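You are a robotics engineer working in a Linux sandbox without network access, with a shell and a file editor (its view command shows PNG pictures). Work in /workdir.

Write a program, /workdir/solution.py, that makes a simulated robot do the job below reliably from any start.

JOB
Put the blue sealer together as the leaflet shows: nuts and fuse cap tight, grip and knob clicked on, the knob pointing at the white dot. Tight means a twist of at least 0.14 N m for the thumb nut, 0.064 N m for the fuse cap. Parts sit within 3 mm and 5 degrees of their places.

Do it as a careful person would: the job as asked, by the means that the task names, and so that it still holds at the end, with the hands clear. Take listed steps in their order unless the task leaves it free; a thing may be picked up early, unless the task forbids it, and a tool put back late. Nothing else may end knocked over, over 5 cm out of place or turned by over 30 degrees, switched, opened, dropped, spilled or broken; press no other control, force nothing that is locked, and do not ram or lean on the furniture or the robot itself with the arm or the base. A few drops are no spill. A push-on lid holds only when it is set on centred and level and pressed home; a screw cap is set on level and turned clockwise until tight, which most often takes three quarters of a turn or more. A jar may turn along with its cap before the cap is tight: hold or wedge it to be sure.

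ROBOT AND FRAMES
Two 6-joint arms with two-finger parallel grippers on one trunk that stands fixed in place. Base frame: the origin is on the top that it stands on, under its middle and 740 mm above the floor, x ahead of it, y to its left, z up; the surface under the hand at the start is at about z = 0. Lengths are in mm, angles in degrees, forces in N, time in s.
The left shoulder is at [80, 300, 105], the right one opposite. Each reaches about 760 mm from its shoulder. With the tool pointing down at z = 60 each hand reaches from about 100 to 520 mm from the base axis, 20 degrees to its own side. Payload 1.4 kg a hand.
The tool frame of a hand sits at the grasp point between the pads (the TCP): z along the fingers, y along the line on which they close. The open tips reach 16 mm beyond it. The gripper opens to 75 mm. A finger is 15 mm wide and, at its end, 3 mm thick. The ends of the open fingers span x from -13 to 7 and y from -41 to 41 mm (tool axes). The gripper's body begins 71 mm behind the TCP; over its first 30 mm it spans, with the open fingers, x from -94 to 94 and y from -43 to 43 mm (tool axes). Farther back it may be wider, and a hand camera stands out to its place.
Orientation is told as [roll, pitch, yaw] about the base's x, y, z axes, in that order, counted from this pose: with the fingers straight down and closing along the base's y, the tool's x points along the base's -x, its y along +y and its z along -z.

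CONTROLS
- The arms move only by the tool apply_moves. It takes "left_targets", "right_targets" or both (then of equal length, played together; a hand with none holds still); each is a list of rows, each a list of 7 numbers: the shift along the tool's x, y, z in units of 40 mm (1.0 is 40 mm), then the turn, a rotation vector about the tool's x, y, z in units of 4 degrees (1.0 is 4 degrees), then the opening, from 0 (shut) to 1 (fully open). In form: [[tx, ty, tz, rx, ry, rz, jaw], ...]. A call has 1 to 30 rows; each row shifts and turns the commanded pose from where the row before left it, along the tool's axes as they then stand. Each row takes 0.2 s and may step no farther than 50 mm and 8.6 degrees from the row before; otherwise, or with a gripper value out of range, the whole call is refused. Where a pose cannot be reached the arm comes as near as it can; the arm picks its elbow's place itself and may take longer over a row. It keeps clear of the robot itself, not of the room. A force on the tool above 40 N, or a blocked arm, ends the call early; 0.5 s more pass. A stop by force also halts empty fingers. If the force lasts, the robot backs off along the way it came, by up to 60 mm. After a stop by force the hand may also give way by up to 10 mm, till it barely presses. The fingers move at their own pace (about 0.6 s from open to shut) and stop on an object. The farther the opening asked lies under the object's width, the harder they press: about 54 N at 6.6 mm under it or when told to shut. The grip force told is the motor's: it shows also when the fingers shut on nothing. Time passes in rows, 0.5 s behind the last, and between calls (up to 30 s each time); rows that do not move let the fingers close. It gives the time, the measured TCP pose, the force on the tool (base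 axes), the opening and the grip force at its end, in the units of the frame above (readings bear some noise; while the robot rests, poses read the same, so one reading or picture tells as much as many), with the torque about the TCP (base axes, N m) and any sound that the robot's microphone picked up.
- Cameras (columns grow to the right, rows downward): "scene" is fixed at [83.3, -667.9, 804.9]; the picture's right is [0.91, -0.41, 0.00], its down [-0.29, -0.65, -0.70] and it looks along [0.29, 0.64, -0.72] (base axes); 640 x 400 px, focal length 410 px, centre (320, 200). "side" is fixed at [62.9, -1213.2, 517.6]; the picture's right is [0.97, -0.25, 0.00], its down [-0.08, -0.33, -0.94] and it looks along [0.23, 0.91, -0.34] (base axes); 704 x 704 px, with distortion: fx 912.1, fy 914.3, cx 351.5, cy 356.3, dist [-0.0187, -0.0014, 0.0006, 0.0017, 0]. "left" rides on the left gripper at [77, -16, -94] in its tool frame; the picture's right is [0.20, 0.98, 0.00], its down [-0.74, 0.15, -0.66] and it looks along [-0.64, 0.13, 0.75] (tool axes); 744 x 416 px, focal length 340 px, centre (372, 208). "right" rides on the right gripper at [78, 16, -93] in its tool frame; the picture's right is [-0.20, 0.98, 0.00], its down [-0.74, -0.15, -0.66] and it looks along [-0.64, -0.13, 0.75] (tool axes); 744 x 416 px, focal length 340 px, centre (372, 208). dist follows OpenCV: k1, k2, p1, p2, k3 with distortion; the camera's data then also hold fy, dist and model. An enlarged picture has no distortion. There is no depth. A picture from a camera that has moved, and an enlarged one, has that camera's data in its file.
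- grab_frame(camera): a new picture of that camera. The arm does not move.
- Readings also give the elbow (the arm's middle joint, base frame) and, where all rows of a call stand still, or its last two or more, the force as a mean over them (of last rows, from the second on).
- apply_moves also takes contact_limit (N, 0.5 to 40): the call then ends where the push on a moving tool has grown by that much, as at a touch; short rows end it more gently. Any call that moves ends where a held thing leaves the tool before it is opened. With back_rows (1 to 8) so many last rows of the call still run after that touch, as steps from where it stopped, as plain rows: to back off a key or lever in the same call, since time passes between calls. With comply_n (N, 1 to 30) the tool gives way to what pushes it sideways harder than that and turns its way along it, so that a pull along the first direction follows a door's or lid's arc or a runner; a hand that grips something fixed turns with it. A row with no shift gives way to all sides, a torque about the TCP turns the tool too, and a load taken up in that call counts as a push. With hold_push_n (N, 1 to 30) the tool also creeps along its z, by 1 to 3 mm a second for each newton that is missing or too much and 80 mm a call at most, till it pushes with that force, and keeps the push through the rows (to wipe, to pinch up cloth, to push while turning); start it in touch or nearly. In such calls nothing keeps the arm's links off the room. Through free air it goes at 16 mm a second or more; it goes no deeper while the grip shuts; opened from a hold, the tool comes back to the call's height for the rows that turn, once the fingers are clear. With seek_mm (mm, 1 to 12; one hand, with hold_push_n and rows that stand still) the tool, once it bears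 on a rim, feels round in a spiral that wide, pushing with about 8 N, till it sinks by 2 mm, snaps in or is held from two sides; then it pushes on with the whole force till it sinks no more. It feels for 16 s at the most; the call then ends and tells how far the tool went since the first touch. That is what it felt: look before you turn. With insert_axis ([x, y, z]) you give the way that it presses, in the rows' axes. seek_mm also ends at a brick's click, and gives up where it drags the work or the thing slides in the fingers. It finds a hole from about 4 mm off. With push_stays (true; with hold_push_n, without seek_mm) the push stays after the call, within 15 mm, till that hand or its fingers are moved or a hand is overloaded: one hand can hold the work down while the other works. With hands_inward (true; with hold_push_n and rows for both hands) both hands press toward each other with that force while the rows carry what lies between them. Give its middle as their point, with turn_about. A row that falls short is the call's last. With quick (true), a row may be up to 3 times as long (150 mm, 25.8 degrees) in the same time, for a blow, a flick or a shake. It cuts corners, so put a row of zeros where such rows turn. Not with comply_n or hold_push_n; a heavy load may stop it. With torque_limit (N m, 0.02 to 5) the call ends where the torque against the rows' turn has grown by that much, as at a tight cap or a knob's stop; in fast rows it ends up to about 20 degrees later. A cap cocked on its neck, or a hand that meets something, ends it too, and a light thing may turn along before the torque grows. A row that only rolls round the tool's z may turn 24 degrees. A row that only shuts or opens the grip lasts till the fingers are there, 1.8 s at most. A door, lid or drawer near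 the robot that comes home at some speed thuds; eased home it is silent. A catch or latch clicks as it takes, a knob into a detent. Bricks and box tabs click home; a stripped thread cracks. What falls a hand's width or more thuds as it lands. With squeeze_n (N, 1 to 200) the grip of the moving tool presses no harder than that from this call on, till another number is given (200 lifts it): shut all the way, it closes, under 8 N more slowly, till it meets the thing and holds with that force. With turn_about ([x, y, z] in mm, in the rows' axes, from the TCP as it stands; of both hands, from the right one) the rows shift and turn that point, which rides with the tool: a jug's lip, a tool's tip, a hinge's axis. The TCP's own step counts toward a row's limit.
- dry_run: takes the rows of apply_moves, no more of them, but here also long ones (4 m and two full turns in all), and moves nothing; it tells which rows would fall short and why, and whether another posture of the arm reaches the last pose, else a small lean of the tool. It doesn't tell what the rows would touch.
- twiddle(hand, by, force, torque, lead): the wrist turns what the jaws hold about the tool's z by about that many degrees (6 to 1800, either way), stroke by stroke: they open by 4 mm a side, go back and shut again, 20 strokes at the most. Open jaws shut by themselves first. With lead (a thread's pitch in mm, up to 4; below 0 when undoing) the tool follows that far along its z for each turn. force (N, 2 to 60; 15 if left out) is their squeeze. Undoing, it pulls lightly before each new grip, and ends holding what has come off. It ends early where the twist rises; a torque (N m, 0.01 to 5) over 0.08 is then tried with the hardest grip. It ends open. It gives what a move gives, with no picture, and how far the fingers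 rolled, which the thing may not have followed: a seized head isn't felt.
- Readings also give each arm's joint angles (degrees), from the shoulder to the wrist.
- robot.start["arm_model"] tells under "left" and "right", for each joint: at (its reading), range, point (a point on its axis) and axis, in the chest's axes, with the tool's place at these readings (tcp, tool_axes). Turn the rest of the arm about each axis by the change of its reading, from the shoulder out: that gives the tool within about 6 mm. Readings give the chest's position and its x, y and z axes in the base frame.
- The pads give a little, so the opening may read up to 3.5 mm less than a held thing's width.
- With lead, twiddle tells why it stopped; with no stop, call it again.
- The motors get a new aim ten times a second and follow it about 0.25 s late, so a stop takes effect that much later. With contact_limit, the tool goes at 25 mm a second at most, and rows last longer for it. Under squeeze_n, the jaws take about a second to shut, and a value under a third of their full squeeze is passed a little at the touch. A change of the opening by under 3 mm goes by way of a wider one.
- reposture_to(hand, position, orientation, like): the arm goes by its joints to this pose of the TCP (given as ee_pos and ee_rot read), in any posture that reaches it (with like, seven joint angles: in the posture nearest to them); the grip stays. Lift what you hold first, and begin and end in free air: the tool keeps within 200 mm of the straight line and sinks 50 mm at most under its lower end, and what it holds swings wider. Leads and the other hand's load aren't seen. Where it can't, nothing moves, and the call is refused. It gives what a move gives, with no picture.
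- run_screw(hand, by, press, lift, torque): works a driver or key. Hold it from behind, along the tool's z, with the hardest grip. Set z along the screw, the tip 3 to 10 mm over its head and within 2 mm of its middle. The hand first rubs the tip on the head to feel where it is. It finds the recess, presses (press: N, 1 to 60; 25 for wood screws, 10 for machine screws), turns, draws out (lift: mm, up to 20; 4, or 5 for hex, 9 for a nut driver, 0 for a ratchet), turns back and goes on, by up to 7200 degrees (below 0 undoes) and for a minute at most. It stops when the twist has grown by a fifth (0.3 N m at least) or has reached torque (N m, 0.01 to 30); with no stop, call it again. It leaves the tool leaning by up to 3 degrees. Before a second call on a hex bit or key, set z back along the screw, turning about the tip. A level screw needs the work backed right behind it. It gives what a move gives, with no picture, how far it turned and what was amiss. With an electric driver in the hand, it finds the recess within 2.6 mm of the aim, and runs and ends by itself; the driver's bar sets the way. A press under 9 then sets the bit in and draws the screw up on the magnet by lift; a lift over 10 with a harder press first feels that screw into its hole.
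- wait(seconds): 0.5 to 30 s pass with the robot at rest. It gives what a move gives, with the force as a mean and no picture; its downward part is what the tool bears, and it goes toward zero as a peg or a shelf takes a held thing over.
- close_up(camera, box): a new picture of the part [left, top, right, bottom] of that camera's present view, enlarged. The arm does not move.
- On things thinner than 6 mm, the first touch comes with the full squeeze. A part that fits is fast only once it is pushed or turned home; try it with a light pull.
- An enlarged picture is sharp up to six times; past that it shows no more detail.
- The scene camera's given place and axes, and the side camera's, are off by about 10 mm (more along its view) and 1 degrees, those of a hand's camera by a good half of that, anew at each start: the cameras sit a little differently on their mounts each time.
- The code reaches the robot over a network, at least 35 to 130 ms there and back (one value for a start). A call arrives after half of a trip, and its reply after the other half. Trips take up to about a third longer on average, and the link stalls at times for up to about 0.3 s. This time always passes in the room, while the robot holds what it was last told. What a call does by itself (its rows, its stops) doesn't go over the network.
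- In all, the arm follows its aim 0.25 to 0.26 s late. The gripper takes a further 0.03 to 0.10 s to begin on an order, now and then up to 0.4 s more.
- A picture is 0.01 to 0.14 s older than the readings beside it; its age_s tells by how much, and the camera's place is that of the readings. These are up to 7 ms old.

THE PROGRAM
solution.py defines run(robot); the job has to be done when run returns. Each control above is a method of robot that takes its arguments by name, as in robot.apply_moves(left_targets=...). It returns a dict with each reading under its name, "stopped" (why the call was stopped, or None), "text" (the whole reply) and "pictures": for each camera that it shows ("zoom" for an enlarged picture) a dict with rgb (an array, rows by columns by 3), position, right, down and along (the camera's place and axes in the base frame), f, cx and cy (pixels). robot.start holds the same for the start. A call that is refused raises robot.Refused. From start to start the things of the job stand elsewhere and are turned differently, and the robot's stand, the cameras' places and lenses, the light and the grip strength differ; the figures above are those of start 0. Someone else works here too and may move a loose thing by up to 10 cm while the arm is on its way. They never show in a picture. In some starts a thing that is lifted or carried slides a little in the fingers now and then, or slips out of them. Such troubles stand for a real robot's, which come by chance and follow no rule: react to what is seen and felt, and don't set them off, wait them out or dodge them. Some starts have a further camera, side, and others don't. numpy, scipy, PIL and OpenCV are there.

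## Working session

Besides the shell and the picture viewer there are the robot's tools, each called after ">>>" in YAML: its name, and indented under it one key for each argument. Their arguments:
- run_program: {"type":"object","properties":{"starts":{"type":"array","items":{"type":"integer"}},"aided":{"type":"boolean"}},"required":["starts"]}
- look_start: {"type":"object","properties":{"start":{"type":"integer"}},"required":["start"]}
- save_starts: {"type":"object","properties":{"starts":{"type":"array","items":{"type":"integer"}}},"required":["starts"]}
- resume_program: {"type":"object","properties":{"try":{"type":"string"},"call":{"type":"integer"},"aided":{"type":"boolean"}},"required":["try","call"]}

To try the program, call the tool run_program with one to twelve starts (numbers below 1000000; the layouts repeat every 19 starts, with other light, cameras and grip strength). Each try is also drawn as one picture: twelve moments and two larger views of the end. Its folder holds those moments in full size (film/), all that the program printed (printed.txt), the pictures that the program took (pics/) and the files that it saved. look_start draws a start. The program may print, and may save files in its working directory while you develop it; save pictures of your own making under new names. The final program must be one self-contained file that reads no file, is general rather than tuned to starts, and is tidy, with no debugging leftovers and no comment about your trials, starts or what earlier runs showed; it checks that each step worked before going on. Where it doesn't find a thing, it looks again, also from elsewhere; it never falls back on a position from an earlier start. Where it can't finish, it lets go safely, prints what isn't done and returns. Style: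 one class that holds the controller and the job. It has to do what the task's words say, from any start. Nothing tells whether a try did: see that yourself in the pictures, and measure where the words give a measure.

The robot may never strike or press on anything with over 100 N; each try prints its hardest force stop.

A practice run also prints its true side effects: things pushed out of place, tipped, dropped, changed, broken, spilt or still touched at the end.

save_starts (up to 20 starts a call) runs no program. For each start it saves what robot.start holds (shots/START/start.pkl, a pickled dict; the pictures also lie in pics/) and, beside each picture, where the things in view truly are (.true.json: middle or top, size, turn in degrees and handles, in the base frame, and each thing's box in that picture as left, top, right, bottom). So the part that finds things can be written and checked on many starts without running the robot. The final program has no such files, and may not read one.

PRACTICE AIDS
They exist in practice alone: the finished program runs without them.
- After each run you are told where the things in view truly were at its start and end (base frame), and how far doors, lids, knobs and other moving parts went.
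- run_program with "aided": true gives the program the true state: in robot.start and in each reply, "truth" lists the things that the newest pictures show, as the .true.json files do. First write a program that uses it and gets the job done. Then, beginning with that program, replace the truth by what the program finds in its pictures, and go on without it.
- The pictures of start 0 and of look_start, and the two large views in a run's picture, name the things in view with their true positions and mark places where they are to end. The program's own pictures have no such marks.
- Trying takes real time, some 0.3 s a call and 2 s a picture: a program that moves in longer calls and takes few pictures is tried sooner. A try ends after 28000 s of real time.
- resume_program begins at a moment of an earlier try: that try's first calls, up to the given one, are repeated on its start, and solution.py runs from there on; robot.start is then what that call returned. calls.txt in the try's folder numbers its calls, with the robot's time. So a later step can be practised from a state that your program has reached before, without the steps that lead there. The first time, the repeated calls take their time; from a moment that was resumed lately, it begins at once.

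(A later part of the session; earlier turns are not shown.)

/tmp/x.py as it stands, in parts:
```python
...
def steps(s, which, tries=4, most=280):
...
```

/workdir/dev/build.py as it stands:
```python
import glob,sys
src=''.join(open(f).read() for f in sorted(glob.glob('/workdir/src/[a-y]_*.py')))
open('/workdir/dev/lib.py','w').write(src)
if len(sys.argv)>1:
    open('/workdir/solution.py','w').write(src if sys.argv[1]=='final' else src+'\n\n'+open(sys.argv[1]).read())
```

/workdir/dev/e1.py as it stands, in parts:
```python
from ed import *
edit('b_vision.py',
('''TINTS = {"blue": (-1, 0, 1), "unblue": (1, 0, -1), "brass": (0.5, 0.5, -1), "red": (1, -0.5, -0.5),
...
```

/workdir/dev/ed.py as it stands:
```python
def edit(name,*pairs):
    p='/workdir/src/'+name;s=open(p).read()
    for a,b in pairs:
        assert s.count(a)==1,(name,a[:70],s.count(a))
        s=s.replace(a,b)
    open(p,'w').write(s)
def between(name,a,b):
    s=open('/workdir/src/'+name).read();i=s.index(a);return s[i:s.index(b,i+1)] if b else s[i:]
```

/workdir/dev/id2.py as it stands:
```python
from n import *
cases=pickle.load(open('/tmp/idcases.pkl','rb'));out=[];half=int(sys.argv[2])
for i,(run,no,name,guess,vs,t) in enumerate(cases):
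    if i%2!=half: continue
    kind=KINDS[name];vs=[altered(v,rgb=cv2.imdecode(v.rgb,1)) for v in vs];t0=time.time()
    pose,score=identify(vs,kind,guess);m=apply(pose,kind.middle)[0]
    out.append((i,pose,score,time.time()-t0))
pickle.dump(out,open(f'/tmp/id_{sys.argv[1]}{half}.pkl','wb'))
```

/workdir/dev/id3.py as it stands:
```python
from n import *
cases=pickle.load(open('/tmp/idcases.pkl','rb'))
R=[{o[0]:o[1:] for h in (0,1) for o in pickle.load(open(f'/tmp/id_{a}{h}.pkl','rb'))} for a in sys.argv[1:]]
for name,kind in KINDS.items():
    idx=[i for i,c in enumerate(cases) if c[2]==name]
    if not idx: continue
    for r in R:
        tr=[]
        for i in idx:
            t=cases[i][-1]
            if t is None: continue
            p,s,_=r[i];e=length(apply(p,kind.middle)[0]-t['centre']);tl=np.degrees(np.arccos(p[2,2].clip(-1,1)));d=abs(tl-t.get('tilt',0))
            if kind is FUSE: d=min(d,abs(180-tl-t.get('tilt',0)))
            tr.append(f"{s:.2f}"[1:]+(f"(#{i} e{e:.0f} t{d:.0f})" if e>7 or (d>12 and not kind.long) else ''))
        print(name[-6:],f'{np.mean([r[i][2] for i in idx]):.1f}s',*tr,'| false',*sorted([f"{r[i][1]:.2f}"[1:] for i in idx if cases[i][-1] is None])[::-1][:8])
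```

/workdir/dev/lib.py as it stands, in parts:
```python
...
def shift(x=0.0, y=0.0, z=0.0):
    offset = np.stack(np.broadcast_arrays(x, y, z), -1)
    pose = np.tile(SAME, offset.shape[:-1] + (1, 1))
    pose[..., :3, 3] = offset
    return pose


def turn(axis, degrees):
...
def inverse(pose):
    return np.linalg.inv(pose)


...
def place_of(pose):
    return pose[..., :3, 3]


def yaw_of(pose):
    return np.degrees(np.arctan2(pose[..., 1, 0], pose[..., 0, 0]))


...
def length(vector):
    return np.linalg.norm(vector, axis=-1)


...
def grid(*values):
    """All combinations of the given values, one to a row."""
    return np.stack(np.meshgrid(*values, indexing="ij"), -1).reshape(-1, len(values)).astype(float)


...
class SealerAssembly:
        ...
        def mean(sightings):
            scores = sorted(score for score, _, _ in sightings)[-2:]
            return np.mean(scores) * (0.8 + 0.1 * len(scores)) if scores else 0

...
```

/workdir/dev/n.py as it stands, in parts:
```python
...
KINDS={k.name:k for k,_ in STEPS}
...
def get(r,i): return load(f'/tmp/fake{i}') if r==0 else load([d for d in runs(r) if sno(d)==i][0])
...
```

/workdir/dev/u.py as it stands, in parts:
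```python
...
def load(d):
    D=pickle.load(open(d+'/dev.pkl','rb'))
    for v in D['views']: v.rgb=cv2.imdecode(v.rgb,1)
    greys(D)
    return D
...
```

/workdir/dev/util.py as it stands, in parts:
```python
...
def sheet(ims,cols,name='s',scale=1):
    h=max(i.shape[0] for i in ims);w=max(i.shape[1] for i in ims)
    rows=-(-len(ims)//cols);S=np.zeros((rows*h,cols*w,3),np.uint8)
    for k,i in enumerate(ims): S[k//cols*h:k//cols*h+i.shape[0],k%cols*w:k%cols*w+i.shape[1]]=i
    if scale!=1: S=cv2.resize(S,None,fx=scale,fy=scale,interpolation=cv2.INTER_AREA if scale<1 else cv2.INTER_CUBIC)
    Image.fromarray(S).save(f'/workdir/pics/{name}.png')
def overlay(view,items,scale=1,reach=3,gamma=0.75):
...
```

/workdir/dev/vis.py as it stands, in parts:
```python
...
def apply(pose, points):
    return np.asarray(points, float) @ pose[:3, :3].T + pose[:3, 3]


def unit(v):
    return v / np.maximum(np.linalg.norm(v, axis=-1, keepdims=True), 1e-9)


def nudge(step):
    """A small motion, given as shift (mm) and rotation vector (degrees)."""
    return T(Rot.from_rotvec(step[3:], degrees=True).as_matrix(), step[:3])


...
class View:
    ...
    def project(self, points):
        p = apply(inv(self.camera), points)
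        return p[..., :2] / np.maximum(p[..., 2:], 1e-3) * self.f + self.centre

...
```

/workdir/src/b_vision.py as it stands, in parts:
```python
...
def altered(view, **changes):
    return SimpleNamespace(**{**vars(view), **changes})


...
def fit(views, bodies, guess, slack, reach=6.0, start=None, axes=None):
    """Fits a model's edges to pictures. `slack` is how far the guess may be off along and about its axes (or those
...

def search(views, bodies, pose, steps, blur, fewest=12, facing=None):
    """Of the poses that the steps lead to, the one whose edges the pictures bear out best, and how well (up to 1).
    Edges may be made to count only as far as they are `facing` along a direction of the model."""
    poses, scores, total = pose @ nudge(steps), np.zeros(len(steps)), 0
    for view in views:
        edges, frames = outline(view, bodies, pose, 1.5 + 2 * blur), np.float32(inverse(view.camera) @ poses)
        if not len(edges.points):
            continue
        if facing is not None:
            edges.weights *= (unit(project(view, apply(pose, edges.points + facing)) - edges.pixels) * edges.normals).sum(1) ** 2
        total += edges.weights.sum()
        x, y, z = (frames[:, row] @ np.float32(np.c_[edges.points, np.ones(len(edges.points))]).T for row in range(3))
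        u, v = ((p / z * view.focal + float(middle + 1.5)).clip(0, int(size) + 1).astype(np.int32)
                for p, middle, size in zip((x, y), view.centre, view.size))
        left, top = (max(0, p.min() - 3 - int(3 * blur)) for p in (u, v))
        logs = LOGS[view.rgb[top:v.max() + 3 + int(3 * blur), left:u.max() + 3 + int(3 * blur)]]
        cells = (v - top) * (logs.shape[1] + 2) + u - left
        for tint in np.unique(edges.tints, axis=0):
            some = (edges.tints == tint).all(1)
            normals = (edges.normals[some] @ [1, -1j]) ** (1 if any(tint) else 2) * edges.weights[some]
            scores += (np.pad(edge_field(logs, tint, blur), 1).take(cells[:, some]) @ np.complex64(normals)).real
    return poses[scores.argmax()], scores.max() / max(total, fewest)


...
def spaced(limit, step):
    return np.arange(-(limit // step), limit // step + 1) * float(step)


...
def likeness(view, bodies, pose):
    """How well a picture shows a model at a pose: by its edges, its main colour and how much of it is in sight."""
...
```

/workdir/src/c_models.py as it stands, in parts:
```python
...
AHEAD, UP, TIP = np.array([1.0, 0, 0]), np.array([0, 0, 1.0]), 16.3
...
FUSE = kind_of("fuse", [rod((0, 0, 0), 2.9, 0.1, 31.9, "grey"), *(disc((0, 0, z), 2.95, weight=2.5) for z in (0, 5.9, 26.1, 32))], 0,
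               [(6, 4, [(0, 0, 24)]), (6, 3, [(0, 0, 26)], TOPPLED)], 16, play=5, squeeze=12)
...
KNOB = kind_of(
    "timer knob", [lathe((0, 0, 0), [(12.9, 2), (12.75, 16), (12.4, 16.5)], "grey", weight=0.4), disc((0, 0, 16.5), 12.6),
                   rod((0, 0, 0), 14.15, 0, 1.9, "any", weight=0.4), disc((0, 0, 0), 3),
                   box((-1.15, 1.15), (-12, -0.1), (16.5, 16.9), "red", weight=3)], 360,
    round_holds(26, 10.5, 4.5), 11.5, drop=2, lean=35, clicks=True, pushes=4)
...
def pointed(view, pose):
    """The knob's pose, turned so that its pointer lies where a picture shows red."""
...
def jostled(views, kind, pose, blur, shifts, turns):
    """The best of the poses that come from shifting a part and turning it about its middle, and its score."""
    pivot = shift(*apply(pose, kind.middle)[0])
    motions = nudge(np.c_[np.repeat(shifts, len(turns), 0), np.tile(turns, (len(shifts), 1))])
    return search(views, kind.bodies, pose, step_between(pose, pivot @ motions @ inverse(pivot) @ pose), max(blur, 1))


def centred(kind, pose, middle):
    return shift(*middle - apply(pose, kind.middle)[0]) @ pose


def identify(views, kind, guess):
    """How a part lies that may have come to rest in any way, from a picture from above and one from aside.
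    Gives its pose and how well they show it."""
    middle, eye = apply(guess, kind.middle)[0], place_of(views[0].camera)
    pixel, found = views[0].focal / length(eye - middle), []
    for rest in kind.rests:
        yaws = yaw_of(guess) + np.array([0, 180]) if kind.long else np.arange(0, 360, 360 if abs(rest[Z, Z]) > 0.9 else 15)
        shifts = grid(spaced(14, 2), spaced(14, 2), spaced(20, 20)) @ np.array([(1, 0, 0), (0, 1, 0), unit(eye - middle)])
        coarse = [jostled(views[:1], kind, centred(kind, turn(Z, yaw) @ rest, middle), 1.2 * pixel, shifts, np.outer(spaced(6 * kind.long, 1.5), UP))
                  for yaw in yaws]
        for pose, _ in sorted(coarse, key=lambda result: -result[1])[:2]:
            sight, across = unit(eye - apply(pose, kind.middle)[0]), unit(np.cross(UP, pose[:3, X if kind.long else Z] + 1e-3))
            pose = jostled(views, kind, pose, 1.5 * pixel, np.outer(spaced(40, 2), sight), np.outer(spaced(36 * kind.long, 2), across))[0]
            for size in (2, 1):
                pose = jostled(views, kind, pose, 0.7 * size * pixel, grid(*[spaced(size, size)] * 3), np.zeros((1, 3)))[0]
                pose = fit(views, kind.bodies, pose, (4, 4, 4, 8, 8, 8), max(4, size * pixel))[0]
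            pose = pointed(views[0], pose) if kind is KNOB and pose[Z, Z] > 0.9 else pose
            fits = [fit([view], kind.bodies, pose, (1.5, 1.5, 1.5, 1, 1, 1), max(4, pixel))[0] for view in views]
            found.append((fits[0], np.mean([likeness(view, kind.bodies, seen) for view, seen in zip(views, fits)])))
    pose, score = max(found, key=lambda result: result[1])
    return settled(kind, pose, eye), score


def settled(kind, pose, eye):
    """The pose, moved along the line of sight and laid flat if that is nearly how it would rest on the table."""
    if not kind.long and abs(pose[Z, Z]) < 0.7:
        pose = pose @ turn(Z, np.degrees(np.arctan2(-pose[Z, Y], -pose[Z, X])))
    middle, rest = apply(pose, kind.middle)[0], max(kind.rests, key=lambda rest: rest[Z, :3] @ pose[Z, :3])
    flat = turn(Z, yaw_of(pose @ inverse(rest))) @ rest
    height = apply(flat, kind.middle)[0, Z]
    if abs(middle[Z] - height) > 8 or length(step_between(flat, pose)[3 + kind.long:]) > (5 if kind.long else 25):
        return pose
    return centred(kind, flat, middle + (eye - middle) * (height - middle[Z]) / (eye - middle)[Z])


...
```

```bash
cd /workdir/dev; export OMP_NUM_THREADS=1; python - <<'E'
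from ed import edit
edit('b_vision.py',
('''def search(views, bodies, pose, steps, blur, fewest=12, facing=None):
    """Of the poses that the steps lead to, the one whose edges the pictures bear out best, and how well (up to 1).
''','''def scores_of(views, bodies, pose, steps, blur, fewest=12, facing=None):
    """How well the pictures bear out a model's edges (up to 1) at each of the poses that some steps lead to.
'''),
('''    return poses[scores.argmax()], scores.max() / max(total, fewest)
''','''    return scores / max(total, fewest)


def search(views, bodies, pose, steps, *more):
    """The best of the poses that some steps lead to, and its score."""
    scores = scores_of(views, bodies, pose, steps, *more)
    return pose @ nudge(steps[scores.argmax()]), scores.max()
'''))
s=open('/workdir/src/c_models.py').read()
a=s.index('def identify(');b=s.index('def settled(')
new='''def triangulated(views, kind, pose, blur):
    """Where two pictures best show a part that is turned as a pose says, and how well. Their lines of sight to it
    may miss each other a little, so the views are also given, with the second moved to make them meet."""
    middle, eyes = apply(pose, kind.middle)[0], np.array([place_of(view.camera) for view in views])
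    shared, rows, scores, shifts = unit(np.cross(*eyes - middle)), spaced(15, 1.5), [], []
    for view, eye, reach in zip(views, eyes, (15, 33)):
        moves = grid(rows, spaced(reach, 1.5)) @ [shared, np.cross(unit(eye - middle), shared)]
        table = scores_of([view], kind.bodies, pose, np.c_[moves @ pose[:3, :3], 0 * moves], blur).reshape(len(rows), -1)
        scores.append(table.max(1))
        shifts.append(moves.reshape(*table.shape, 3)[range(len(rows)), table.argmax(1)])
    totals = np.add.outer(*scores) - (np.subtract.outer(rows, rows) / 20) ** 2
    i, j = np.unravel_index(totals.argmax(), totals.shape)
    rays = middle + [shifts[0][i], shifts[1][j]] - eyes
    first, second = eyes + rays * np.linalg.lstsq(rays.T * [1, -1], eyes[1] - eyes[0], rcond=None)[0][:, None]
    return centred(kind, pose, first), totals.max(), [views[0], altered(views[1], camera=shift(*first - second) @ views[1].camera)]


def identify(views, kind, guess):
    """How a part lies that may have come to rest in any way, from a picture from above and one from aside.
    Gives its pose and how well they show it."""
    middle, eye = apply(guess, kind.middle)[0], place_of(views[0].camera)
    pixel, found = views[0].focal / length(eye - middle), []

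    def roughly(pose):
        if not kind.long:
            return triangulated(views, kind, pose, 0.9 * pixel)
        shifts = grid(spaced(14, 2), spaced(14, 2), spaced(20, 20)) @ np.array([(1, 0, 0), (0, 1, 0), unit(eye - middle)])
        pose = jostled(views[:1], kind, pose, 1.2 * pixel, shifts, np.outer(spaced(6, 1.5), UP))[0]
        sight, across = unit(eye - apply(pose, kind.middle)[0]), unit(np.cross(UP, pose[:3, X] + 1e-3))
        return *jostled(views, kind, pose, 1.5 * pixel, np.outer(spaced(40, 2), sight), np.outer(spaced(36, 2), across)), views

    for rest in kind.rests:
        yaws = yaw_of(guess) + np.array([0, 180]) if kind.long else np.arange(0, 360, 360 if abs(rest[Z, Z]) > 0.9 else 15)
        coarse = [roughly(centred(kind, turn(Z, yaw) @ turn(Y, tilt) @ rest, middle)) for yaw, tilt in grid(yaws, [0, 15] if kind is FUSE else [0])]
        for pose, _, pair in sorted(coarse, key=lambda result: -result[1])[:2]:
            for size in (2, 1)[not kind.long:]:
                pose = jostled(pair, kind, pose, 0.7 * size * pixel, grid(*[spaced(size, size)] * 3), np.zeros((1, 3)))[0]
                pose = fit(pair, kind.bodies, pose, (4, 4, 4, 8, 8, 8), max(4, size * pixel))[0]
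            pose = pointed(views[0], pose) if kind is KNOB and pose[Z, Z] > 0.9 else pose
            fits = [fit([view], kind.bodies, pose, (1.5, 1.5, 1.5, 1, 1, 1), max(4, pixel))[0] for view in pair]
            found.append((fits[0], np.mean([likeness(view, kind.bodies, seen) for view, seen in zip(pair, fits)])))
    pose, score = max(found, key=lambda result: result[1])
    return settled(kind, pose, eye), score


'''
open('/workdir/src/c_models.py','w').write(s[:a]+new+s[b:])
E
python build.py; python id2.py new 0 & python id2.py new 1; wait; python id3.py old new | grep -E "nut|fuse|knob|cap"
```

```text
mb nut 2.5s .91 .86 .86 .89 .89 .74 .73 .89 .89 .82 .59 .80 .93 | false
mb nut 3.2s .90 .88 .86 .89 .88 .73 .89 .89 .92 .89 .94 .79 .93 | false
fuse 1.1s .27(#62 e39 t1) .31(#82 e8 t15) .39(#87 e5 t17) .34(#92 e8 t17) .35(#93 e10 t17) .26(#107 e14 t4) .57 .30(#111 e11 t7) .38(#114 e18 t2) .35(#118 e71 t7) | false .48 .41 .38 .37 .33 .31 .31 .31
fuse 2.6s .59 .33(#82 e10 t17) .25(#87 e5 t17) .38 .40(#93 e11 t17) .63 .60 .54 .66 .18(#118 e18 t8) | false .43 .43 .38 .35 .34 .33 .30 .29
r knob 1.4s .46 .37(#6 e22 t0) .40(#12 e9 t2) .70 .70 .76 .81 .78 .59 .65 .29(#51 e6 t92) .78 .75 .67 .69 .64 .70 .76 .64 .27(#127 e9 t76) | false .43 .38 .34 .29 .28 .25 .23 .23
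r knob 1.7s .58 .53 .62 .63 .73 .79 .80 .79 .65 .66 .41 .80 .81 .70 .71 .65 .67 .76 .67 .33 | false .42 .35 .32 .31 .27 .23 .22 .21
se cap 1.4s .79 .70 .87 .74 .77 .80 .71 .82 .76 .87 .69 .42(#101 e4 t81) .51(#102 e24 t83) .63 .52 .81 | false .07
se cap 1.7s .81 .68 .85 .78 .79 .81 .69 .84 .81 .87 .87 .47(#101 e8 t2) .30(#102 e25 t1) .36 .47(#104 e6 t85) .77 | false .28
```

```bash
cd /workdir/dev; export OMP_NUM_THREADS=1; cat > id4.py <<'E'
from n import *
cases=pickle.load(open('/tmp/idcases.pkl','rb'))
r={o[0]:o[1:] for h in (0,1) for o in pickle.load(open(f'/tmp/id_{sys.argv[1]}{h}.pkl','rb'))}
ims=[]
for i in map(int,sys.argv[2:]):
    run,no,name,guess,vs,t=cases[i];kind=KINDS[name]
    print(i,run,no,name,apply(guess,kind.middle)[0],apply(r[i][0],kind.middle)[0],t and (t['centre'],t.get('tilt')))
    for v in vs:
        v=altered(v,rgb=cv2.imdecode(v.rgb,1));im=overlay(v,[(kind.bodies,r[i][0])],1)
        if t: cv2.circle(im,tuple(project(v,np.array([t['centre']],float))[0].astype(int).tolist()),4,(255,0,255),-1)
        ims.append(im[20:396,160:584])
sheet(ims,4,'s',0.8)
E
python id4.py new 82 87 93 101 102 103 104 127
```

```text
82 026_start2 55 fuse [302.6 356.3   2.9] [300.3 363.5   3. ] ([297.0, 356.0, 8.0], 73)
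87 026_start2 103 fuse [303.7 367.8   3. ] [295.9 355.2   3. ] ([297.0, 356.0, 8.0], 73)
93 026_start2 154 fuse [302.1 359.    3. ] [304.8 362.    3. ] ([297.0, 356.0, 8.0], 73)
101 026_start3 246 fuse cap [384.9 373.2  59.7] [382.  373.2  67.5] ([383.0, 372.0, 60.0], 90)
102 026_start3 250 fuse cap [360.2 387.6  73.7] [371.8 394.5  64.3] ([383.0, 372.0, 60.0], 90)
103 026_start3 254 fuse cap [363.4 372.9  74.7] [383.4 369.   63.3] ([383.0, 372.0, 60.0], 90)
104 026_start3 258 fuse cap [386.4 376.4  59.9] [381.3 375.   65.3] ([383.0, 372.0, 60.0], 90)
127 026_start8 380 timer knob [201.1 296.8  14.3] [184.7 297.5  14.2] ([180.0, 300.0, 13.0], 88)
```

View /workdir/pics/s.png

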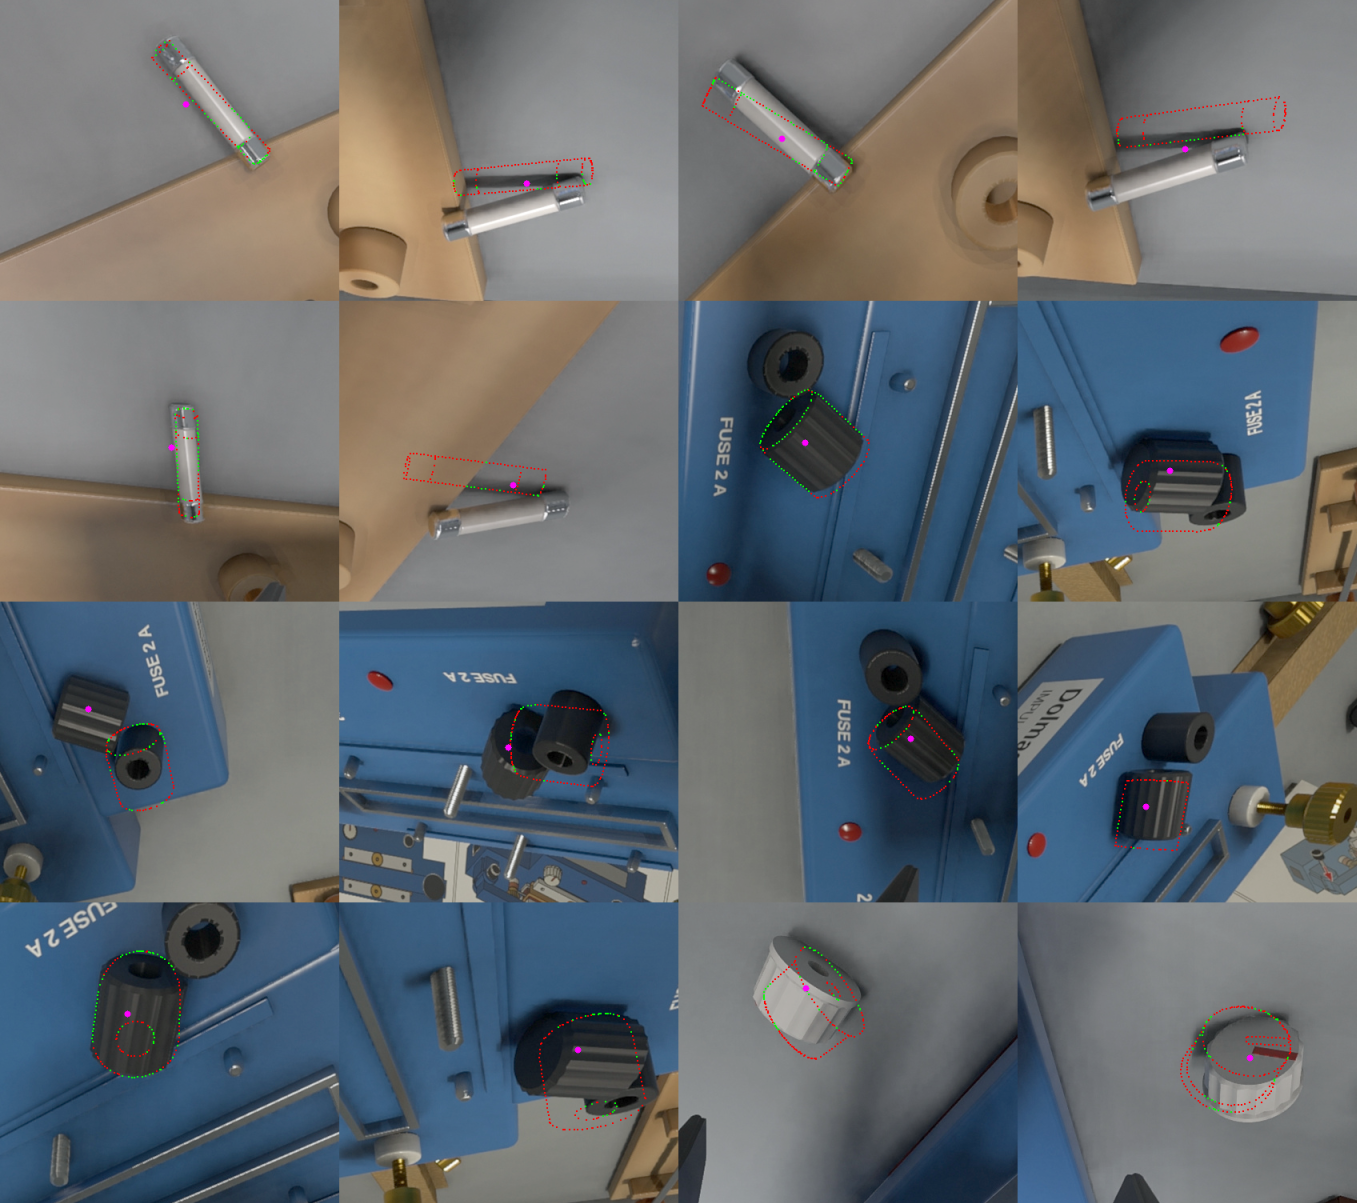

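```bash
cd /workdir/dev; export OMP_NUM_THREADS=1; python - <<'E'
from ed import edit
edit('c_models.py',
('for size in (2, 1)[not kind.long:]:','for size in (2, 1):'),
('unit(np.cross(*eyes - middle)), spaced(15, 1.5), [], []','unit(np.cross(*eyes - middle)), spaced(21, 1.5), [], []'),
('zip(views, eyes, (15, 33))','zip(views, eyes, (21, 33))'),
('sorted(coarse, key=lambda result: -result[1])[:2]:\n            for size','sorted(coarse, key=lambda result: -result[1])[:4]:\n            for size'),
('''            pose = pointed(views[0], pose) if kind is KNOB and pose[Z, Z] > 0.9 else pose
            fits = [fit([view]''','''            if kind is KNOB:
                pose = pointed(max(pair, key=lambda view: unit(place_of(inverse(pose) @ view.camera))[Z]), pose)
            fits = [fit([view]'''),
('> (5 if kind.long else 25):','> (5 if kind.long else 10 if kind is FUSE else 25):'))
E
python build.py; python id2.py new 0 & python id2.py new 1; wait; python id3.py new | grep -E "nut|fuse|knob|cap"; python id4.py new 82 87 103 104 127 51
```

```text
mb nut 5.4s .90 .86 .85 .89 .89 .74 .89 .89 .92 .89 .93 .81 .93 | false
fuse 4.4s .54 .45 .37(#87 e5 t17) .40 .38 .62 .58 .54 .67 .61 | false .42 .39 .37 .35 .33 .33 .32 .32
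r knob 2.9s .64 .71 .69 .69 .73 .78 .80 .78 .67 .69 .59 .80 .81 .77(#96 e7 t1) .73 .61 .71 .78 .66 .68 | false .46 .37 .35 .33 .30 .29 .26 .26
se cap 2.9s .80 .71 .85 .74 .79 .81 .71 .87 .80(#79 e3 t180) .88 .88 .54 .36(#102 e26 t1) .62 .51(#104 e6 t85) .82 | false .31
82 026_start2 55 fuse [302.6 356.3   2.9] [299.6 361.7  10. ] ([297.0, 356.0, 8.0], 73)
87 026_start2 103 fuse [303.7 367.8   3. ] [295.8 356.6   3. ] ([297.0, 356.0, 8.0], 73)
103 026_start3 254 fuse cap [363.4 372.9  74.7] [386.3 376.5  59.7] ([383.0, 372.0, 60.0], 90)
104 026_start3 258 fuse cap [386.4 376.4  59.9] [381.5 374.9  65.1] ([383.0, 372.0, 60.0], 90)
127 026_start8 380 timer knob [201.1 296.8  14.3] [179.5 298.9  14.2] ([180.0, 300.0, 13.0], 88)
51 026_start13 155 timer knob [243.2 132.7  14.2] [230.7 134.2  14.2] ([230.0, 136.0, 13.0], 88)
```

View /workdir/pics/s.png

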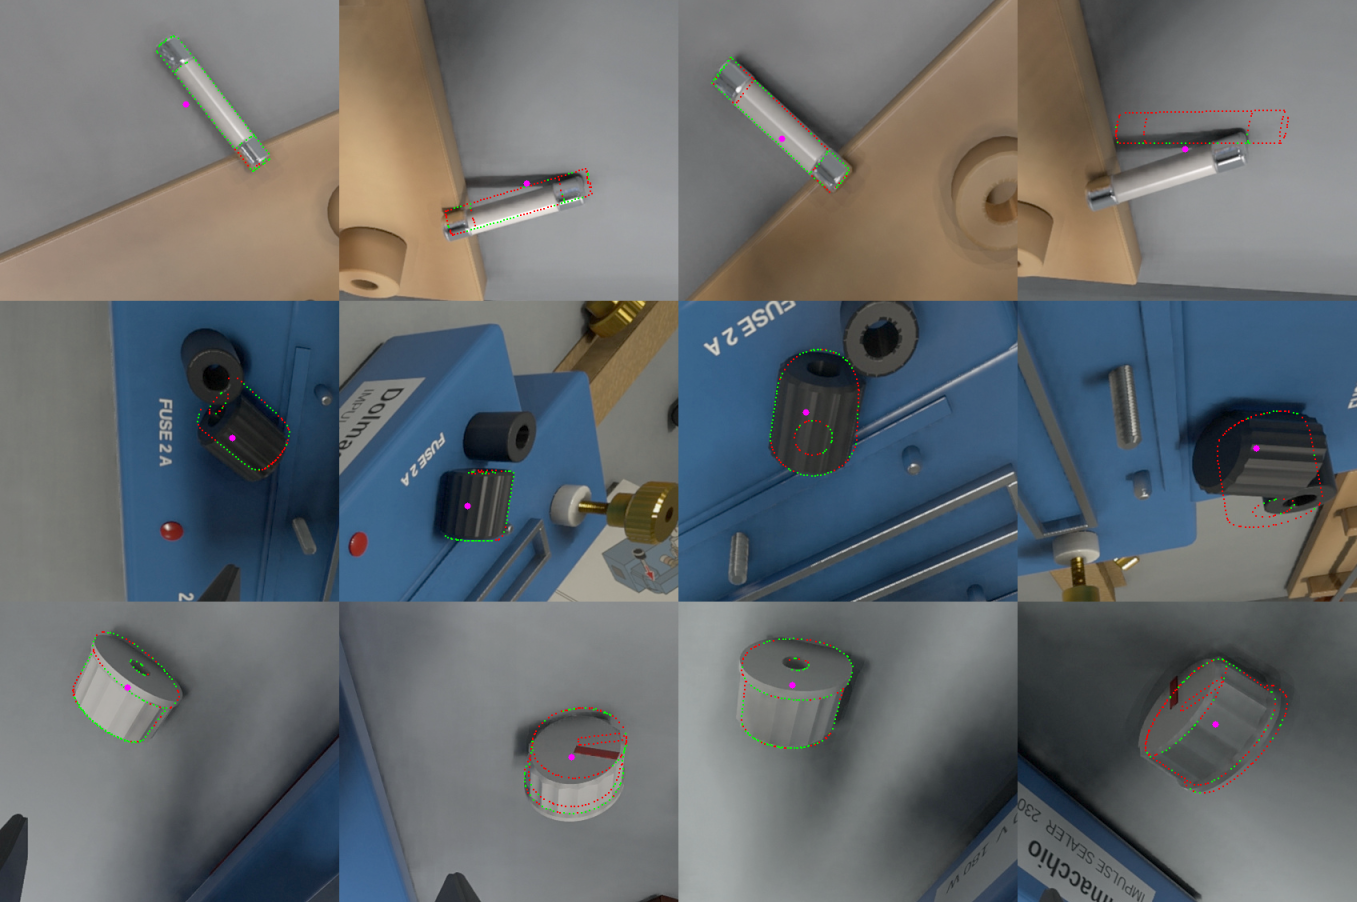

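```bash
cd /workdir/src; sed -n '1,400p' d_job.py
```

```text
# ---------------------------------------------------------------- the job

FULL_OPENING = 75.0
ROW_MM, ROW_DEGREES = 42.0, 7.5
SAFE_HEIGHT = 65.0  # above whatever may lie unseen on the table
PARKED = np.array([0, -40, 18, -14, 0, 0.0])
FRICTION = np.array([0.25, 0.52, 0.46, 0.37, 0.35, 0.34])  # how far each joint trails its command
MOST_SAG = np.array([2.5, 4, 6, 2.5, 2, 2])
MOST_BIAS = np.array([4, 4, 4, 1.5, 1.5, 1.5])
RUN_UP = np.array([0.75, 0.9, 0.9, -0.9, -0.8, 0.8])  # the way from just above a posture into it


class Setback(Exception):
    """A step did not work out and has to be tried anew."""


@dataclass(eq=False)
class Part:
    """A part that is not yet in its place: where it lies, or how it is held, or where it was lost."""
    kind: SimpleNamespace
    pose: np.ndarray = None
    in_hand: np.ndarray = None
    grasp: int = None
    lost_at: np.ndarray = None
    score: float = 1.0
    fallen: bool = False
    clicked: bool = False
    pushes: int = 0
    insertions: int = 0
    false_finds: int = 0
    suspect: bool = False

    def middle(self):
        return self.lost_at if self.pose is None else apply(self.pose, self.kind.middle)[0]

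    def lose(self, fallen=True):
        self.lost_at, self.pose, self.in_hand, self.fallen = self.middle(), None, None, self.fallen or fallen

    def caught_at(self, opening):
        return opening > max(self.kind.widths[self.grasp] - 4.5, 1)


@dataclass(eq=False)
class Find:
    """What looks like a part in the pictures: how much so, what speaks against it, and whether a close look has checked it."""
    kind: SimpleNamespace
    pose: np.ndarray
    place: np.ndarray
    score: float
    doubt: float
    fallen: bool
    checked: bool

    def promise(self):
        return self.score - self.doubt + 0.2 * (not self.checked)

    def settles(self, other):
        return self.checked and self.kind is other.kind and self.fallen == other.fallen and length(self.place - other.place) < 10


class SealerAssembly:
    """Drives both arms through the assembly."""

    def __init__(self, robot):
        self.robot, self.reply = robot, robot.start
        self.random = np.random.default_rng(1)
        self.read = {hand: read_tool(self.reply, hand) for hand in SIDES}
        self.aim, self.aimless = dict(self.read), set(SIDES)
        self.jaw = dict.fromkeys(SIDES, FULL_OPENING)
        self.roots, self.offsets = dict(ROOTS), {hand: np.zeros(6) for hand in SIDES}
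        self.sag, self.arrivals = {hand: np.zeros(6) for hand in SIDES}, dict.fromkeys(SIDES, 0)
        self.told_mount = {hand: inverse(self.read[hand]) @ read_camera(robot.start["pictures"][hand]) for hand in SIDES}
        self.mount = dict(self.told_mount)
        self.grey = {hand: np.median(hue_of(LOGS[robot.start["pictures"][hand]["rgb"]]), (0, 1)) for hand in SIDES}
        self.load = dict.fromkeys(SIDES)
        self.base, self.base_lost, self.sealer, self.fixtures = None, False, list(BASE), []
        self.parts, self.done = [Part(kind) for kind, _ in STEPS], []
        self.first_mount, self.survey_views, self.first_places, self.setbacks = None, [], [], 0
        self.mistakes, self.refused = [], {hand: [] for hand in SIDES}
        self.limits = np.array([(-200, -390, 90), (570, 390, 800)], float)

    def note(self, *words):
        pass

    # -------- state

    def joints(self, hand):
        """The true joint angles, worked out from the tool's pose, which is told more finely than they are."""
        return joints_for(ROOTS[hand], self.read[hand]) + self.offsets[hand]

    def tool(self, hand):
        return tool_at(self.roots[hand], self.joints(hand))

    def opening(self, hand):
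        return self.reply[hand + "_grip_width"]

    def call(self, control, **arguments):
        try:
            reply = getattr(self.robot, control)(**arguments)
        except self.robot.Refused as refusal:
            raise Setback(f"{control} was refused: {refusal}") from refusal
        if "left_ee_pos" in reply:
            self.reply, self.read = reply, {hand: read_tool(reply, hand) for hand in SIDES}
        for part in self.parts[:1]:
            part.clicked |= part.kind.clicks and "snap" in str(reply.get("heard"))
        return reply

    def check_loads(self):
        """Takes note of a load that has slipped out of the fingers."""
        for hand, part in self.load.items():
            if part is not None and not part.caught_at(self.opening(hand)):
                part.pose, self.load[hand] = self.tool(hand) @ part.in_hand, None
                part.lose()
                raise Setback(f"the {part.kind.name} slipped out of the {hand} hand")

    def fitted(self):
        return [STEPS[number] for number in self.done]

    def set_done(self, numbers):
        """Takes note of which steps are done, and of the sealer's shape after them."""
        self.done = numbers
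        self.sealer = BASE + [body for kind, goal in self.fitted() for body in placed(kind.bodies, goal)]

    # -------- what is in the way

    def things(self, without=()):
        """The bodies and pose of everything that stands in the room."""
        loose = [(part.kind.bodies, part.pose) for part in self.parts if part.pose is not None and part not in without]
        bench = [] if self.base is None else [(self.sealer, self.base), (NEXT_PLACE, shift(470, self.base[1, 3] - 440) @ LEANING)]
        return [(STAND, SAME)] + self.fixtures + loose + bench

    def gaps(self, middles, radii, without=(), floor=True):
        """How far balls stay from the things, the walls and the table; beyond 30 mm, only roughly."""
        gaps = np.minimum(middles - self.limits[0], self.limits[1] - middles)[..., :2 + floor].min(-1) - radii
        radii = np.broadcast_to(radii, gaps.shape)
        for bodies, pose in self.things(without):
            corners = corners_of(bodies)
            near = length(middles - apply(pose, corners.mean(0))) - radii < length(corners - corners.mean(0)).max() + 30
            gaps[near] = np.minimum(gaps[near], distance_to(bodies, apply(inverse(pose), middles[near])) - radii[near])
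        return gaps

    def clearance(self, hand, joints, opening, load=(), without=(), other=None, aloof=0):
        """How far the arm, in each of the given postures, stays from everything. The robot itself keeps it well
        away from its trunk and shoulders, and it is to stay `aloof` from the other arm."""
        joints, rival = np.atleast_2d(joints), OTHER[hand]
        middles, radii = arm_balls(hand, self.roots[hand], joints, opening, load)
        upper_arm, wrist, body = len(LINK_BALLS[1]), sum(map(len, LINK_BALLS.values())), len(radii) - len(load)
        gaps = self.gaps(middles[:, upper_arm:], radii[upper_arm:], without).min(1)
        gaps = np.minimum(gaps, self.limits[1, Y] - middles[:, upper_arm - 1:upper_arm + 1, Y].max(1) - radii[upper_arm - 1] - 22)
        gaps = np.minimum(gaps, (distance_to(STAND, middles[:, upper_arm:body]) - radii[upper_arm:body]).min(1) - 26)
        for i in range(upper_arm + 4):
            gaps = np.minimum(gaps, (length(middles[:, wrist:] - middles[:, i:i + 1]) - radii[wrist:] - radii[i]).min(1) - 18 * (i < upper_arm))
        others = arm_balls(rival, self.roots[rival], self.joints(rival) if other is None else other, self.opening(rival),
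                           () if self.load[rival] in without else self.load_balls(rival))
        return np.minimum(gaps, apart(middles, radii, *others) - aloof)

    def height(self, hand, joints, load=()):
        """How far above the table a hand and its load stay."""
        middles, radii = arm_balls(hand, self.roots[hand], joints, self.jaw[hand], load)
        return (middles[..., Z] - radii).min(-1)

    def leeway(self, hand, joints):
        """How many degrees a posture keeps from the ends of the joints' travel, or from having the wrist over the shoulder."""
        read = joints - self.offsets[hand]
        shoulder, elbow, wrist = np.moveaxis(np.radians(read[..., 1:4].cumsum(-1)), -1, 0)
        out = 20 + 264 * np.sin(shoulder) + 245 * np.cos(elbow) + 60 * np.sin(elbow) - 74 * np.sin(wrist)
        return np.min([np.minimum(read - LOWEST, HIGHEST - read).min(-1), joints[..., 2] - LOWEST[2], (out - 45) / 5], 0)

    def load_balls(self, hand):
        part = self.load[hand]
        return () if part is None else np.c_[apply(part.in_hand, part.kind.balls[:, :3]), part.kind.balls[:, 3]]

    # -------- moving

    def play(self, hand, poses, **options):
        """Commands the tool through poses (as the robot reads them), in rows as long as may be."""
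        path, stretch = [self.aim[hand]], 3 if options.get("quick") else 1
        for pose in poses:
            step = step_between(path[-1], pose)
            count = int(max(length(step[:3]) / (ROW_MM + 6), length(step[3:]) / (ROW_DEGREES + 0.8)) / stretch) + 1
            path += list(path[-1] @ nudge(np.outer(np.arange(1, count + 1) / count, step)))
        for first in range(0, len(path) - 1, 30):
            some = np.array(path[first:first + 31])
            rows = np.c_[step_between(some[:-1], some[1:]) / [40, 40, 40, 4, 4, 4], np.full(len(some) - 1, self.jaw[hand] / FULL_OPENING)]
            reply = self.call("apply_moves", **{hand + "_targets": rows.tolist()}, **options)
            short = any("out of reach" in key for key in reply)
            self.aim[hand] = some[-1]
            if reply["stopped"] or short:
                self.aim[hand] = self.read[hand]
                self.aimless.add(hand)
            self.check_loads()
            if short and length(step_between(self.aim[hand], path[-1])) > 15:
                self.refused[hand] += [self.joints(hand), joints_for(ROOTS[hand], path[-1]) + self.offsets[hand]]
                return "out of reach"
            if reply["stopped"] and "left the tool" in reply["stopped"] and self.load[hand] is None:
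                return self.play(hand, path[-1:], **options)
            if reply["stopped"]:
                return reply["stopped"]
        return None

    def route(self, hand, goal):
        """Postures that lead to the goal, on a low arch or by way of another, as clear of things as its ends allow."""
        start, load, root = self.joints(hand), self.load_balls(hand), self.roots[hand]
        opening = max(self.opening(hand), self.jaw[hand])
        ends = self.clearance(hand, np.array([start, goal]), opening, load)
        margin = np.minimum(ends[0] - 2 + np.arange(33), ends[1] - 2 + np.arange(33)[::-1])
        leeway = np.linspace(*self.leeway(hand, np.array([start, goal])), 33).clip(None, 3) - 0.5
        arch = shift(z=np.outer([0, 15, 30, 50, 75, 110], np.interp(np.arange(33), [0, 6, 26, 32], [0, 1, 1, 0])))
        arches = joints_for(root, arch @ tool_at(root, np.linspace(start, goal, 33)))
        wildness = np.linspace(0, 1, 300)[:, None] ** 0.75
        vias = (start + goal) / 2 + wildness * (self.random.normal(size=(300, 6)) * [30, 45, 45, 40, 30, 30] - [0, 25, 5, -10, 0, 0])
        vias = vias.clip(LOWEST + 8, HIGHEST - 8)
        floor = np.linspace(*self.height(hand, np.array([start, goal]), load), 33).clip(None, SAFE_HEIGHT) - 3

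        def paths(needed):
            yield from arches[(abs(np.diff(arches, axis=1)).max((1, 2)) < 20) & (self.random.random(6) > self.setbacks / 10)]
            for via in vias[self.clearance(hand, vias, opening, load) >= needed[16]]:
                yield np.vstack([np.linspace(start, via, 17)[:-1], np.linspace(via, goal, 17)])

        for needed in (np.minimum(margin, 15), np.minimum(margin, 6)):
            for path in paths(needed):
                if (self.leeway(hand, path) >= leeway).all() and (self.height(hand, path, load) >= floor).all() and all(
                        (self.clearance(hand, path[some], opening, load) >= needed[some]).all() for some in (np.s_[4::4], np.s_[1:])):
                    return path
        return self.detour(hand, np.array([start, goal]), opening, load)

    def detour(self, hand, ends, opening, load):
        """A way into or out of a narrow place, from trees of postures that grow from both its ends till they meet."""
        def room(path):
            return np.c_[self.clearance(hand, path, opening, load), self.leeway(hand, path), self.height(hand, path, load)]

        least, trees = room(ends) - [2, 0.5, 3], [[end[None]] for end in ends]
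        for count in range(300):
            target = (ends[count % 2] + PARKED) / 2 + self.random.normal(size=6) * 25
            for tree in (trees[count % 2], trees[1 - count % 2]):
                path = min(tree, key=lambda path: length(path[-1] - target))
                leg = np.linspace(path[-1], target, int(abs(target - path[-1]).max() / 2) + 2)[1:]
                needed = (least + abs(leg[:, None] - ends).max(2, keepdims=True) * [0.3, 0.1, 1]).min(1).clip(None, [8, 2.5, SAFE_HEIGHT - 3])
                tree.append(np.vstack([path, leg[:np.append((room(leg) >= needed).all(1), False).argmin()]]))
                target = tree[-1][-1]
            if np.array_equal(trees[0][-1][-1], trees[1][-1][-1]):
                return np.vstack([trees[0][-1], trees[1][-1][-2::-1]])
        raise Setback("there is no free way")

    def take_aim(self, hand):
        """Aims an arm anew at where it is: after a stop, its commanded pose is known only roughly."""
        position, orientation, like = (self.reply[hand + key] for key in ("_ee_pos", "_ee_rot", "_joint angles"))
        aim = read_tool(self.reply, hand)
        with suppress(Setback):
            if not self.call("reposture_to", hand=hand, position=position, orientation=orientation, like=like)["stopped"]:
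                self.aim[hand] = aim
                self.aimless.remove(hand)

    def go(self, hand, goal):
        """Moves through free air to a posture."""
        if hand in self.aimless:
            self.take_aim(hand)
        path = self.route(hand, goal)
        fine = np.vstack([np.linspace(a, b, 6)[1:] for a, b in zip(path, path[1:])])
        poses = tool_at(ROOTS[hand], fine - self.offsets[hand])
        steps = step_between(poses[:-1], poses[1:])
        effort = np.cumsum(np.maximum(length(steps[:, :3]) / ROW_MM, length(steps[:, 3:]) / ROW_DEGREES))
        marks = np.searchsorted(effort, np.linspace(0, effort[-1], int(effort[-1]) + 2)[1:-1])
        stopped = self.play(hand, [*poses[marks + 1], poses[-1]])
        self.sag[hand], self.arrivals[hand] = np.zeros(6), 0
        if stopped:
            raise Setback(f"the {hand} arm was stopped: {stopped}")

    def posture(self, hand, tool):
        """The posture for a pose of the tool, which is leaned outward if it has to be to get there."""
        x, y, _ = place_of(inverse(self.roots[hand]) @ tool)
        radial = shift(*place_of(tool)) @ turn(Z, np.degrees(np.arctan2(y, x)))
        joints = joints_for(self.roots[hand], radial @ turn(Y, -np.arange(0, 40, 0.5)) @ inverse(radial) @ tool)
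        within = self.leeway(hand, joints) > 1.5
        if not within.any():
            raise Setback("a pose is out of reach")
        return joints[within.argmax()]

    def lead(self, hand, postures, **options):
        """Leads the arm through postures, each joint aimed ahead by as much as sag and friction hold it back.
        Tells why it was stopped, if it was."""
        aims, trailing, heading = [], self.joints(hand), np.zeros(6)
        for posture in postures:
            moved = abs(posture - trailing) > 0.08
            heading, trailing = np.where(moved, np.sign(posture - trailing), heading), np.where(moved, posture, trailing)
            aims.append(posture + self.sag[hand] + FRICTION * heading - self.offsets[hand])
        return self.play(hand, tool_at(ROOTS[hand], np.clip(aims, LOWEST, HIGHEST)), **options)

    def steer(self, hand, postures, **options):
        stopped = self.lead(hand, postures, **options)
        if stopped:
            raise Setback(f"the {hand} arm was stopped: {stopped}")

    def glide(self, hand, *tools, pace=4.0):
        """Moves the tool on straight lines through poses, by `pace` mm or degrees a row."""
        path = [self.tool(hand)]
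        for tool in tools:
            step = step_between(path[-1], tool)
            count = int(max(length(step[:3]), length(step[3:])) / pace) + 1
            path += list(path[-1] @ nudge(np.outer(np.arange(1, count + 1) / count, step)))
        self.steer(hand, [self.posture(hand, tool) for tool in path[1:]])

    def learn_sag(self, hand, posture, share):
        """Puts a share of what the arm falls short of a posture down to sag, unless it is held up. Tells whether it is free."""
        free = length(self.reply[hand + "_wrist_force"]) < 5.5
        self.sag[hand] = (self.sag[hand] + free * share * (posture - self.joints(hand))).clip(-MOST_SAG, MOST_SAG)
        return free

    def arrive(self, hand, tool, within, points=((0, 0, 0),)):
        """Brings the tool to a pose near by, so that some points of it come within a distance of their places.
        The joints stick and have backlash, so they always come up to their angles from the same side."""
        goal = self.posture(hand, tool)
        places = apply(tool_at(self.roots[hand], goal), points)
        for attempt in range(6):
            self.steer(hand, goal - np.outer([1, 1, 2 / 3, 1 / 3, 0], RUN_UP))
            self.arrivals[hand] += 1
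            free = self.learn_sag(hand, goal, 1 / min(self.arrivals[hand], 3))
            miss = length((apply(self.tool(hand), points) - places) * [1, 1, 0.5]).max()
            self.note("arrive", attempt, miss, self.sag[hand].copy())
            if miss < within * (1 + attempt / 8) or not free:
                break

    def grip(self, hand, opening, **options):
        """Opens or shuts the fingers. Where they can't open that far, they are not left to wedge themselves."""
        self.jaw[hand] = min(opening, FULL_OPENING)
        self.play(hand, [self.aim[hand]], **options)
        if self.opening(hand) < self.jaw[hand] - 5:
            self.jaw[hand] = self.opening(hand) - 3
            self.play(hand, [self.aim[hand]])

    # -------- looking

    def blockers(self, hand, tool, opening):
        """What may block the sight of a hand's camera: its own fingers first, then the arms."""
        other = links(self.roots[OTHER[hand]], self.joints(OTHER[hand]))
        own = links(self.roots[hand], joints_for(self.roots[hand], tool))
        return ([(hand_bodies(opening), tool, 1.0), (LINK_BODIES[1], own[1], 0), (hand_bodies(self.opening(OTHER[hand])), other[6], 2.0)]
                + [(bodies, other[link], 0) for link, bodies in LINK_BODIES.items()])

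    def look(self, hand, at=None):
        """A new picture from a hand's camera, enlarged round the given points."""
        if at is None:
            picture = self.call("grab_frame", camera=hand)["pictures"][hand]
        else:
            whole = make_view(self.robot.start["pictures"][hand], self.tool(hand) @ self.mount[hand])
            pixels = project(whole, at).clip(0, whole.size)
            half = whole.size / 2 * np.clip((np.ptp(pixels, axis=0) / whole.size).max(), 0.25, 1)
            middle = ((pixels.min(0) + pixels.max(0)) / 2).clip(half, whole.size - half)
            picture = self.call("close_up", camera=hand, box=[round(x) for x in (*middle - half, *middle + half)])["pictures"]["zoom"]
        self.read[hand] = read_camera(picture) @ inverse(self.told_mount[hand])
        tool = self.tool(hand)
        view = make_view(picture, tool @ self.mount[hand], self.blockers(hand, tool, self.opening(hand)), self.grey[hand])
        view.hand, view.read = hand, self.joints(hand) - self.offsets[hand]
        return view

    def park(self, hand):
        if abs(self.joints(hand) - PARKED).max() > 8:
            self.go(hand, PARKED)

    def nearest(self, place):
        return min(SIDES, key=lambda hand: abs(length(place - place_of(self.roots[hand])) - 280))

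    def vantage(self, hand, points, distance, worth=None, unlike=(), crossing=()):
        """A posture from which a hand's camera sees the points well, from above or `crossing` some directions,
        and how well it sees each. Postures far from those in `unlike` are preferred."""
        across = len(crossing) > 0
        count = 5000 if across else 2500
        worth = np.ones(len(points)) if worth is None else worth
        lens = make_view(self.robot.start["pictures"][hand], self.mount[hand], [(hand_bodies(self.jaw[hand]), SAME, 4.0)])
        pixels = grid(np.arange(4, lens.size[0], 8), np.arange(4, lens.size[1], 8))
        rays = np.c_[(pixels - lens.centre) / lens.focal, np.ones(len(pixels))]
        free = np.pad(in_sight(lens, apply(lens.camera, 400 * rays)).reshape(lens.size // 8), 1)
        aims = points[self.random.choice(len(points), count, p=worth / worth.sum())]
        azimuth = np.degrees(np.arctan2(aims[:, 1] - 300 * SIDES[hand], aims[:, 0] - 60))
        pitch, lean, roll, right, down, far = self.random.uniform(
            (-60, -45 - 20 * across, -112, -0.5, -0.5, distance[0]), (15, 45 + 20 * across, 112, 0.5, -0.1, distance[1]), (count, 6)).T
        tools = turn(Z, azimuth) @ turn(Y, pitch) @ turn(X, lean) @ turn(Z, roll) @ DOWN
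        sights = unit(np.c_[right, down, np.ones(count)]) * far[:, None]
        tools = shift(*(aims - apply(tools @ lens.camera, sights[:, None])[:, 0]).T) @ tools
        joints = joints_for(self.roots[hand], tools)
        reached = (self.leeway(hand, joints) > 7) & (tools[:, Z, 3] > SAFE_HEIGHT + 25)
        joints, cameras = joints[reached], tools[reached] @ lens.camera
        local = apply(inverse(cameras), points)
        u, v = np.moveaxis(((local[..., :2] / local[..., 2:].clip(1) * lens.focal + lens.centre) // 8 + 1).clip(0, np.array(free.shape) - 1).astype(int), -1, 0)
        steep = (cameras[:, None, 2, 3] - points[:, 2]) / length(local)
        angle = (steep - 0.4) / 0.4
        if across:
            angle = (1 - (unit(place_of(cameras)[:, None] - points) @ np.transpose(crossing)) ** 2).prod(-1)
            angle *= np.interp(steep, [0.15, 0.35, 0.6, 0.9], [0, 1, 1, 0.5])
        quality = free[u, v] * angle.clip(0, 1) * (np.mean(distance) / length(local)).clip(0, 1) ** (2 - across)
        liking = 1 - abs(joints - self.joints(hand)).max(1) / 900
        if len(unlike):
            liking = np.min([length((joints - other) * [1, 1, 1, 1, 1, 0.5]).clip(0, 70) for other in unlike], 0)
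        ranked = np.argsort(-(quality @ worth) * liking)[:700]
        ranked = ranked[self.clearance(hand, joints[ranked], self.jaw[hand], self.load_balls(hand), aloof=30) > 18][:80 if across else 10]
        if not len(ranked):
            raise Setback("there is no place to look from")
        arms = self.blockers(hand, self.tool(hand), self.jaw[hand])[2:] + [(*thing, 0) for thing in self.things(self.parts)]
        for i in ranked:
```

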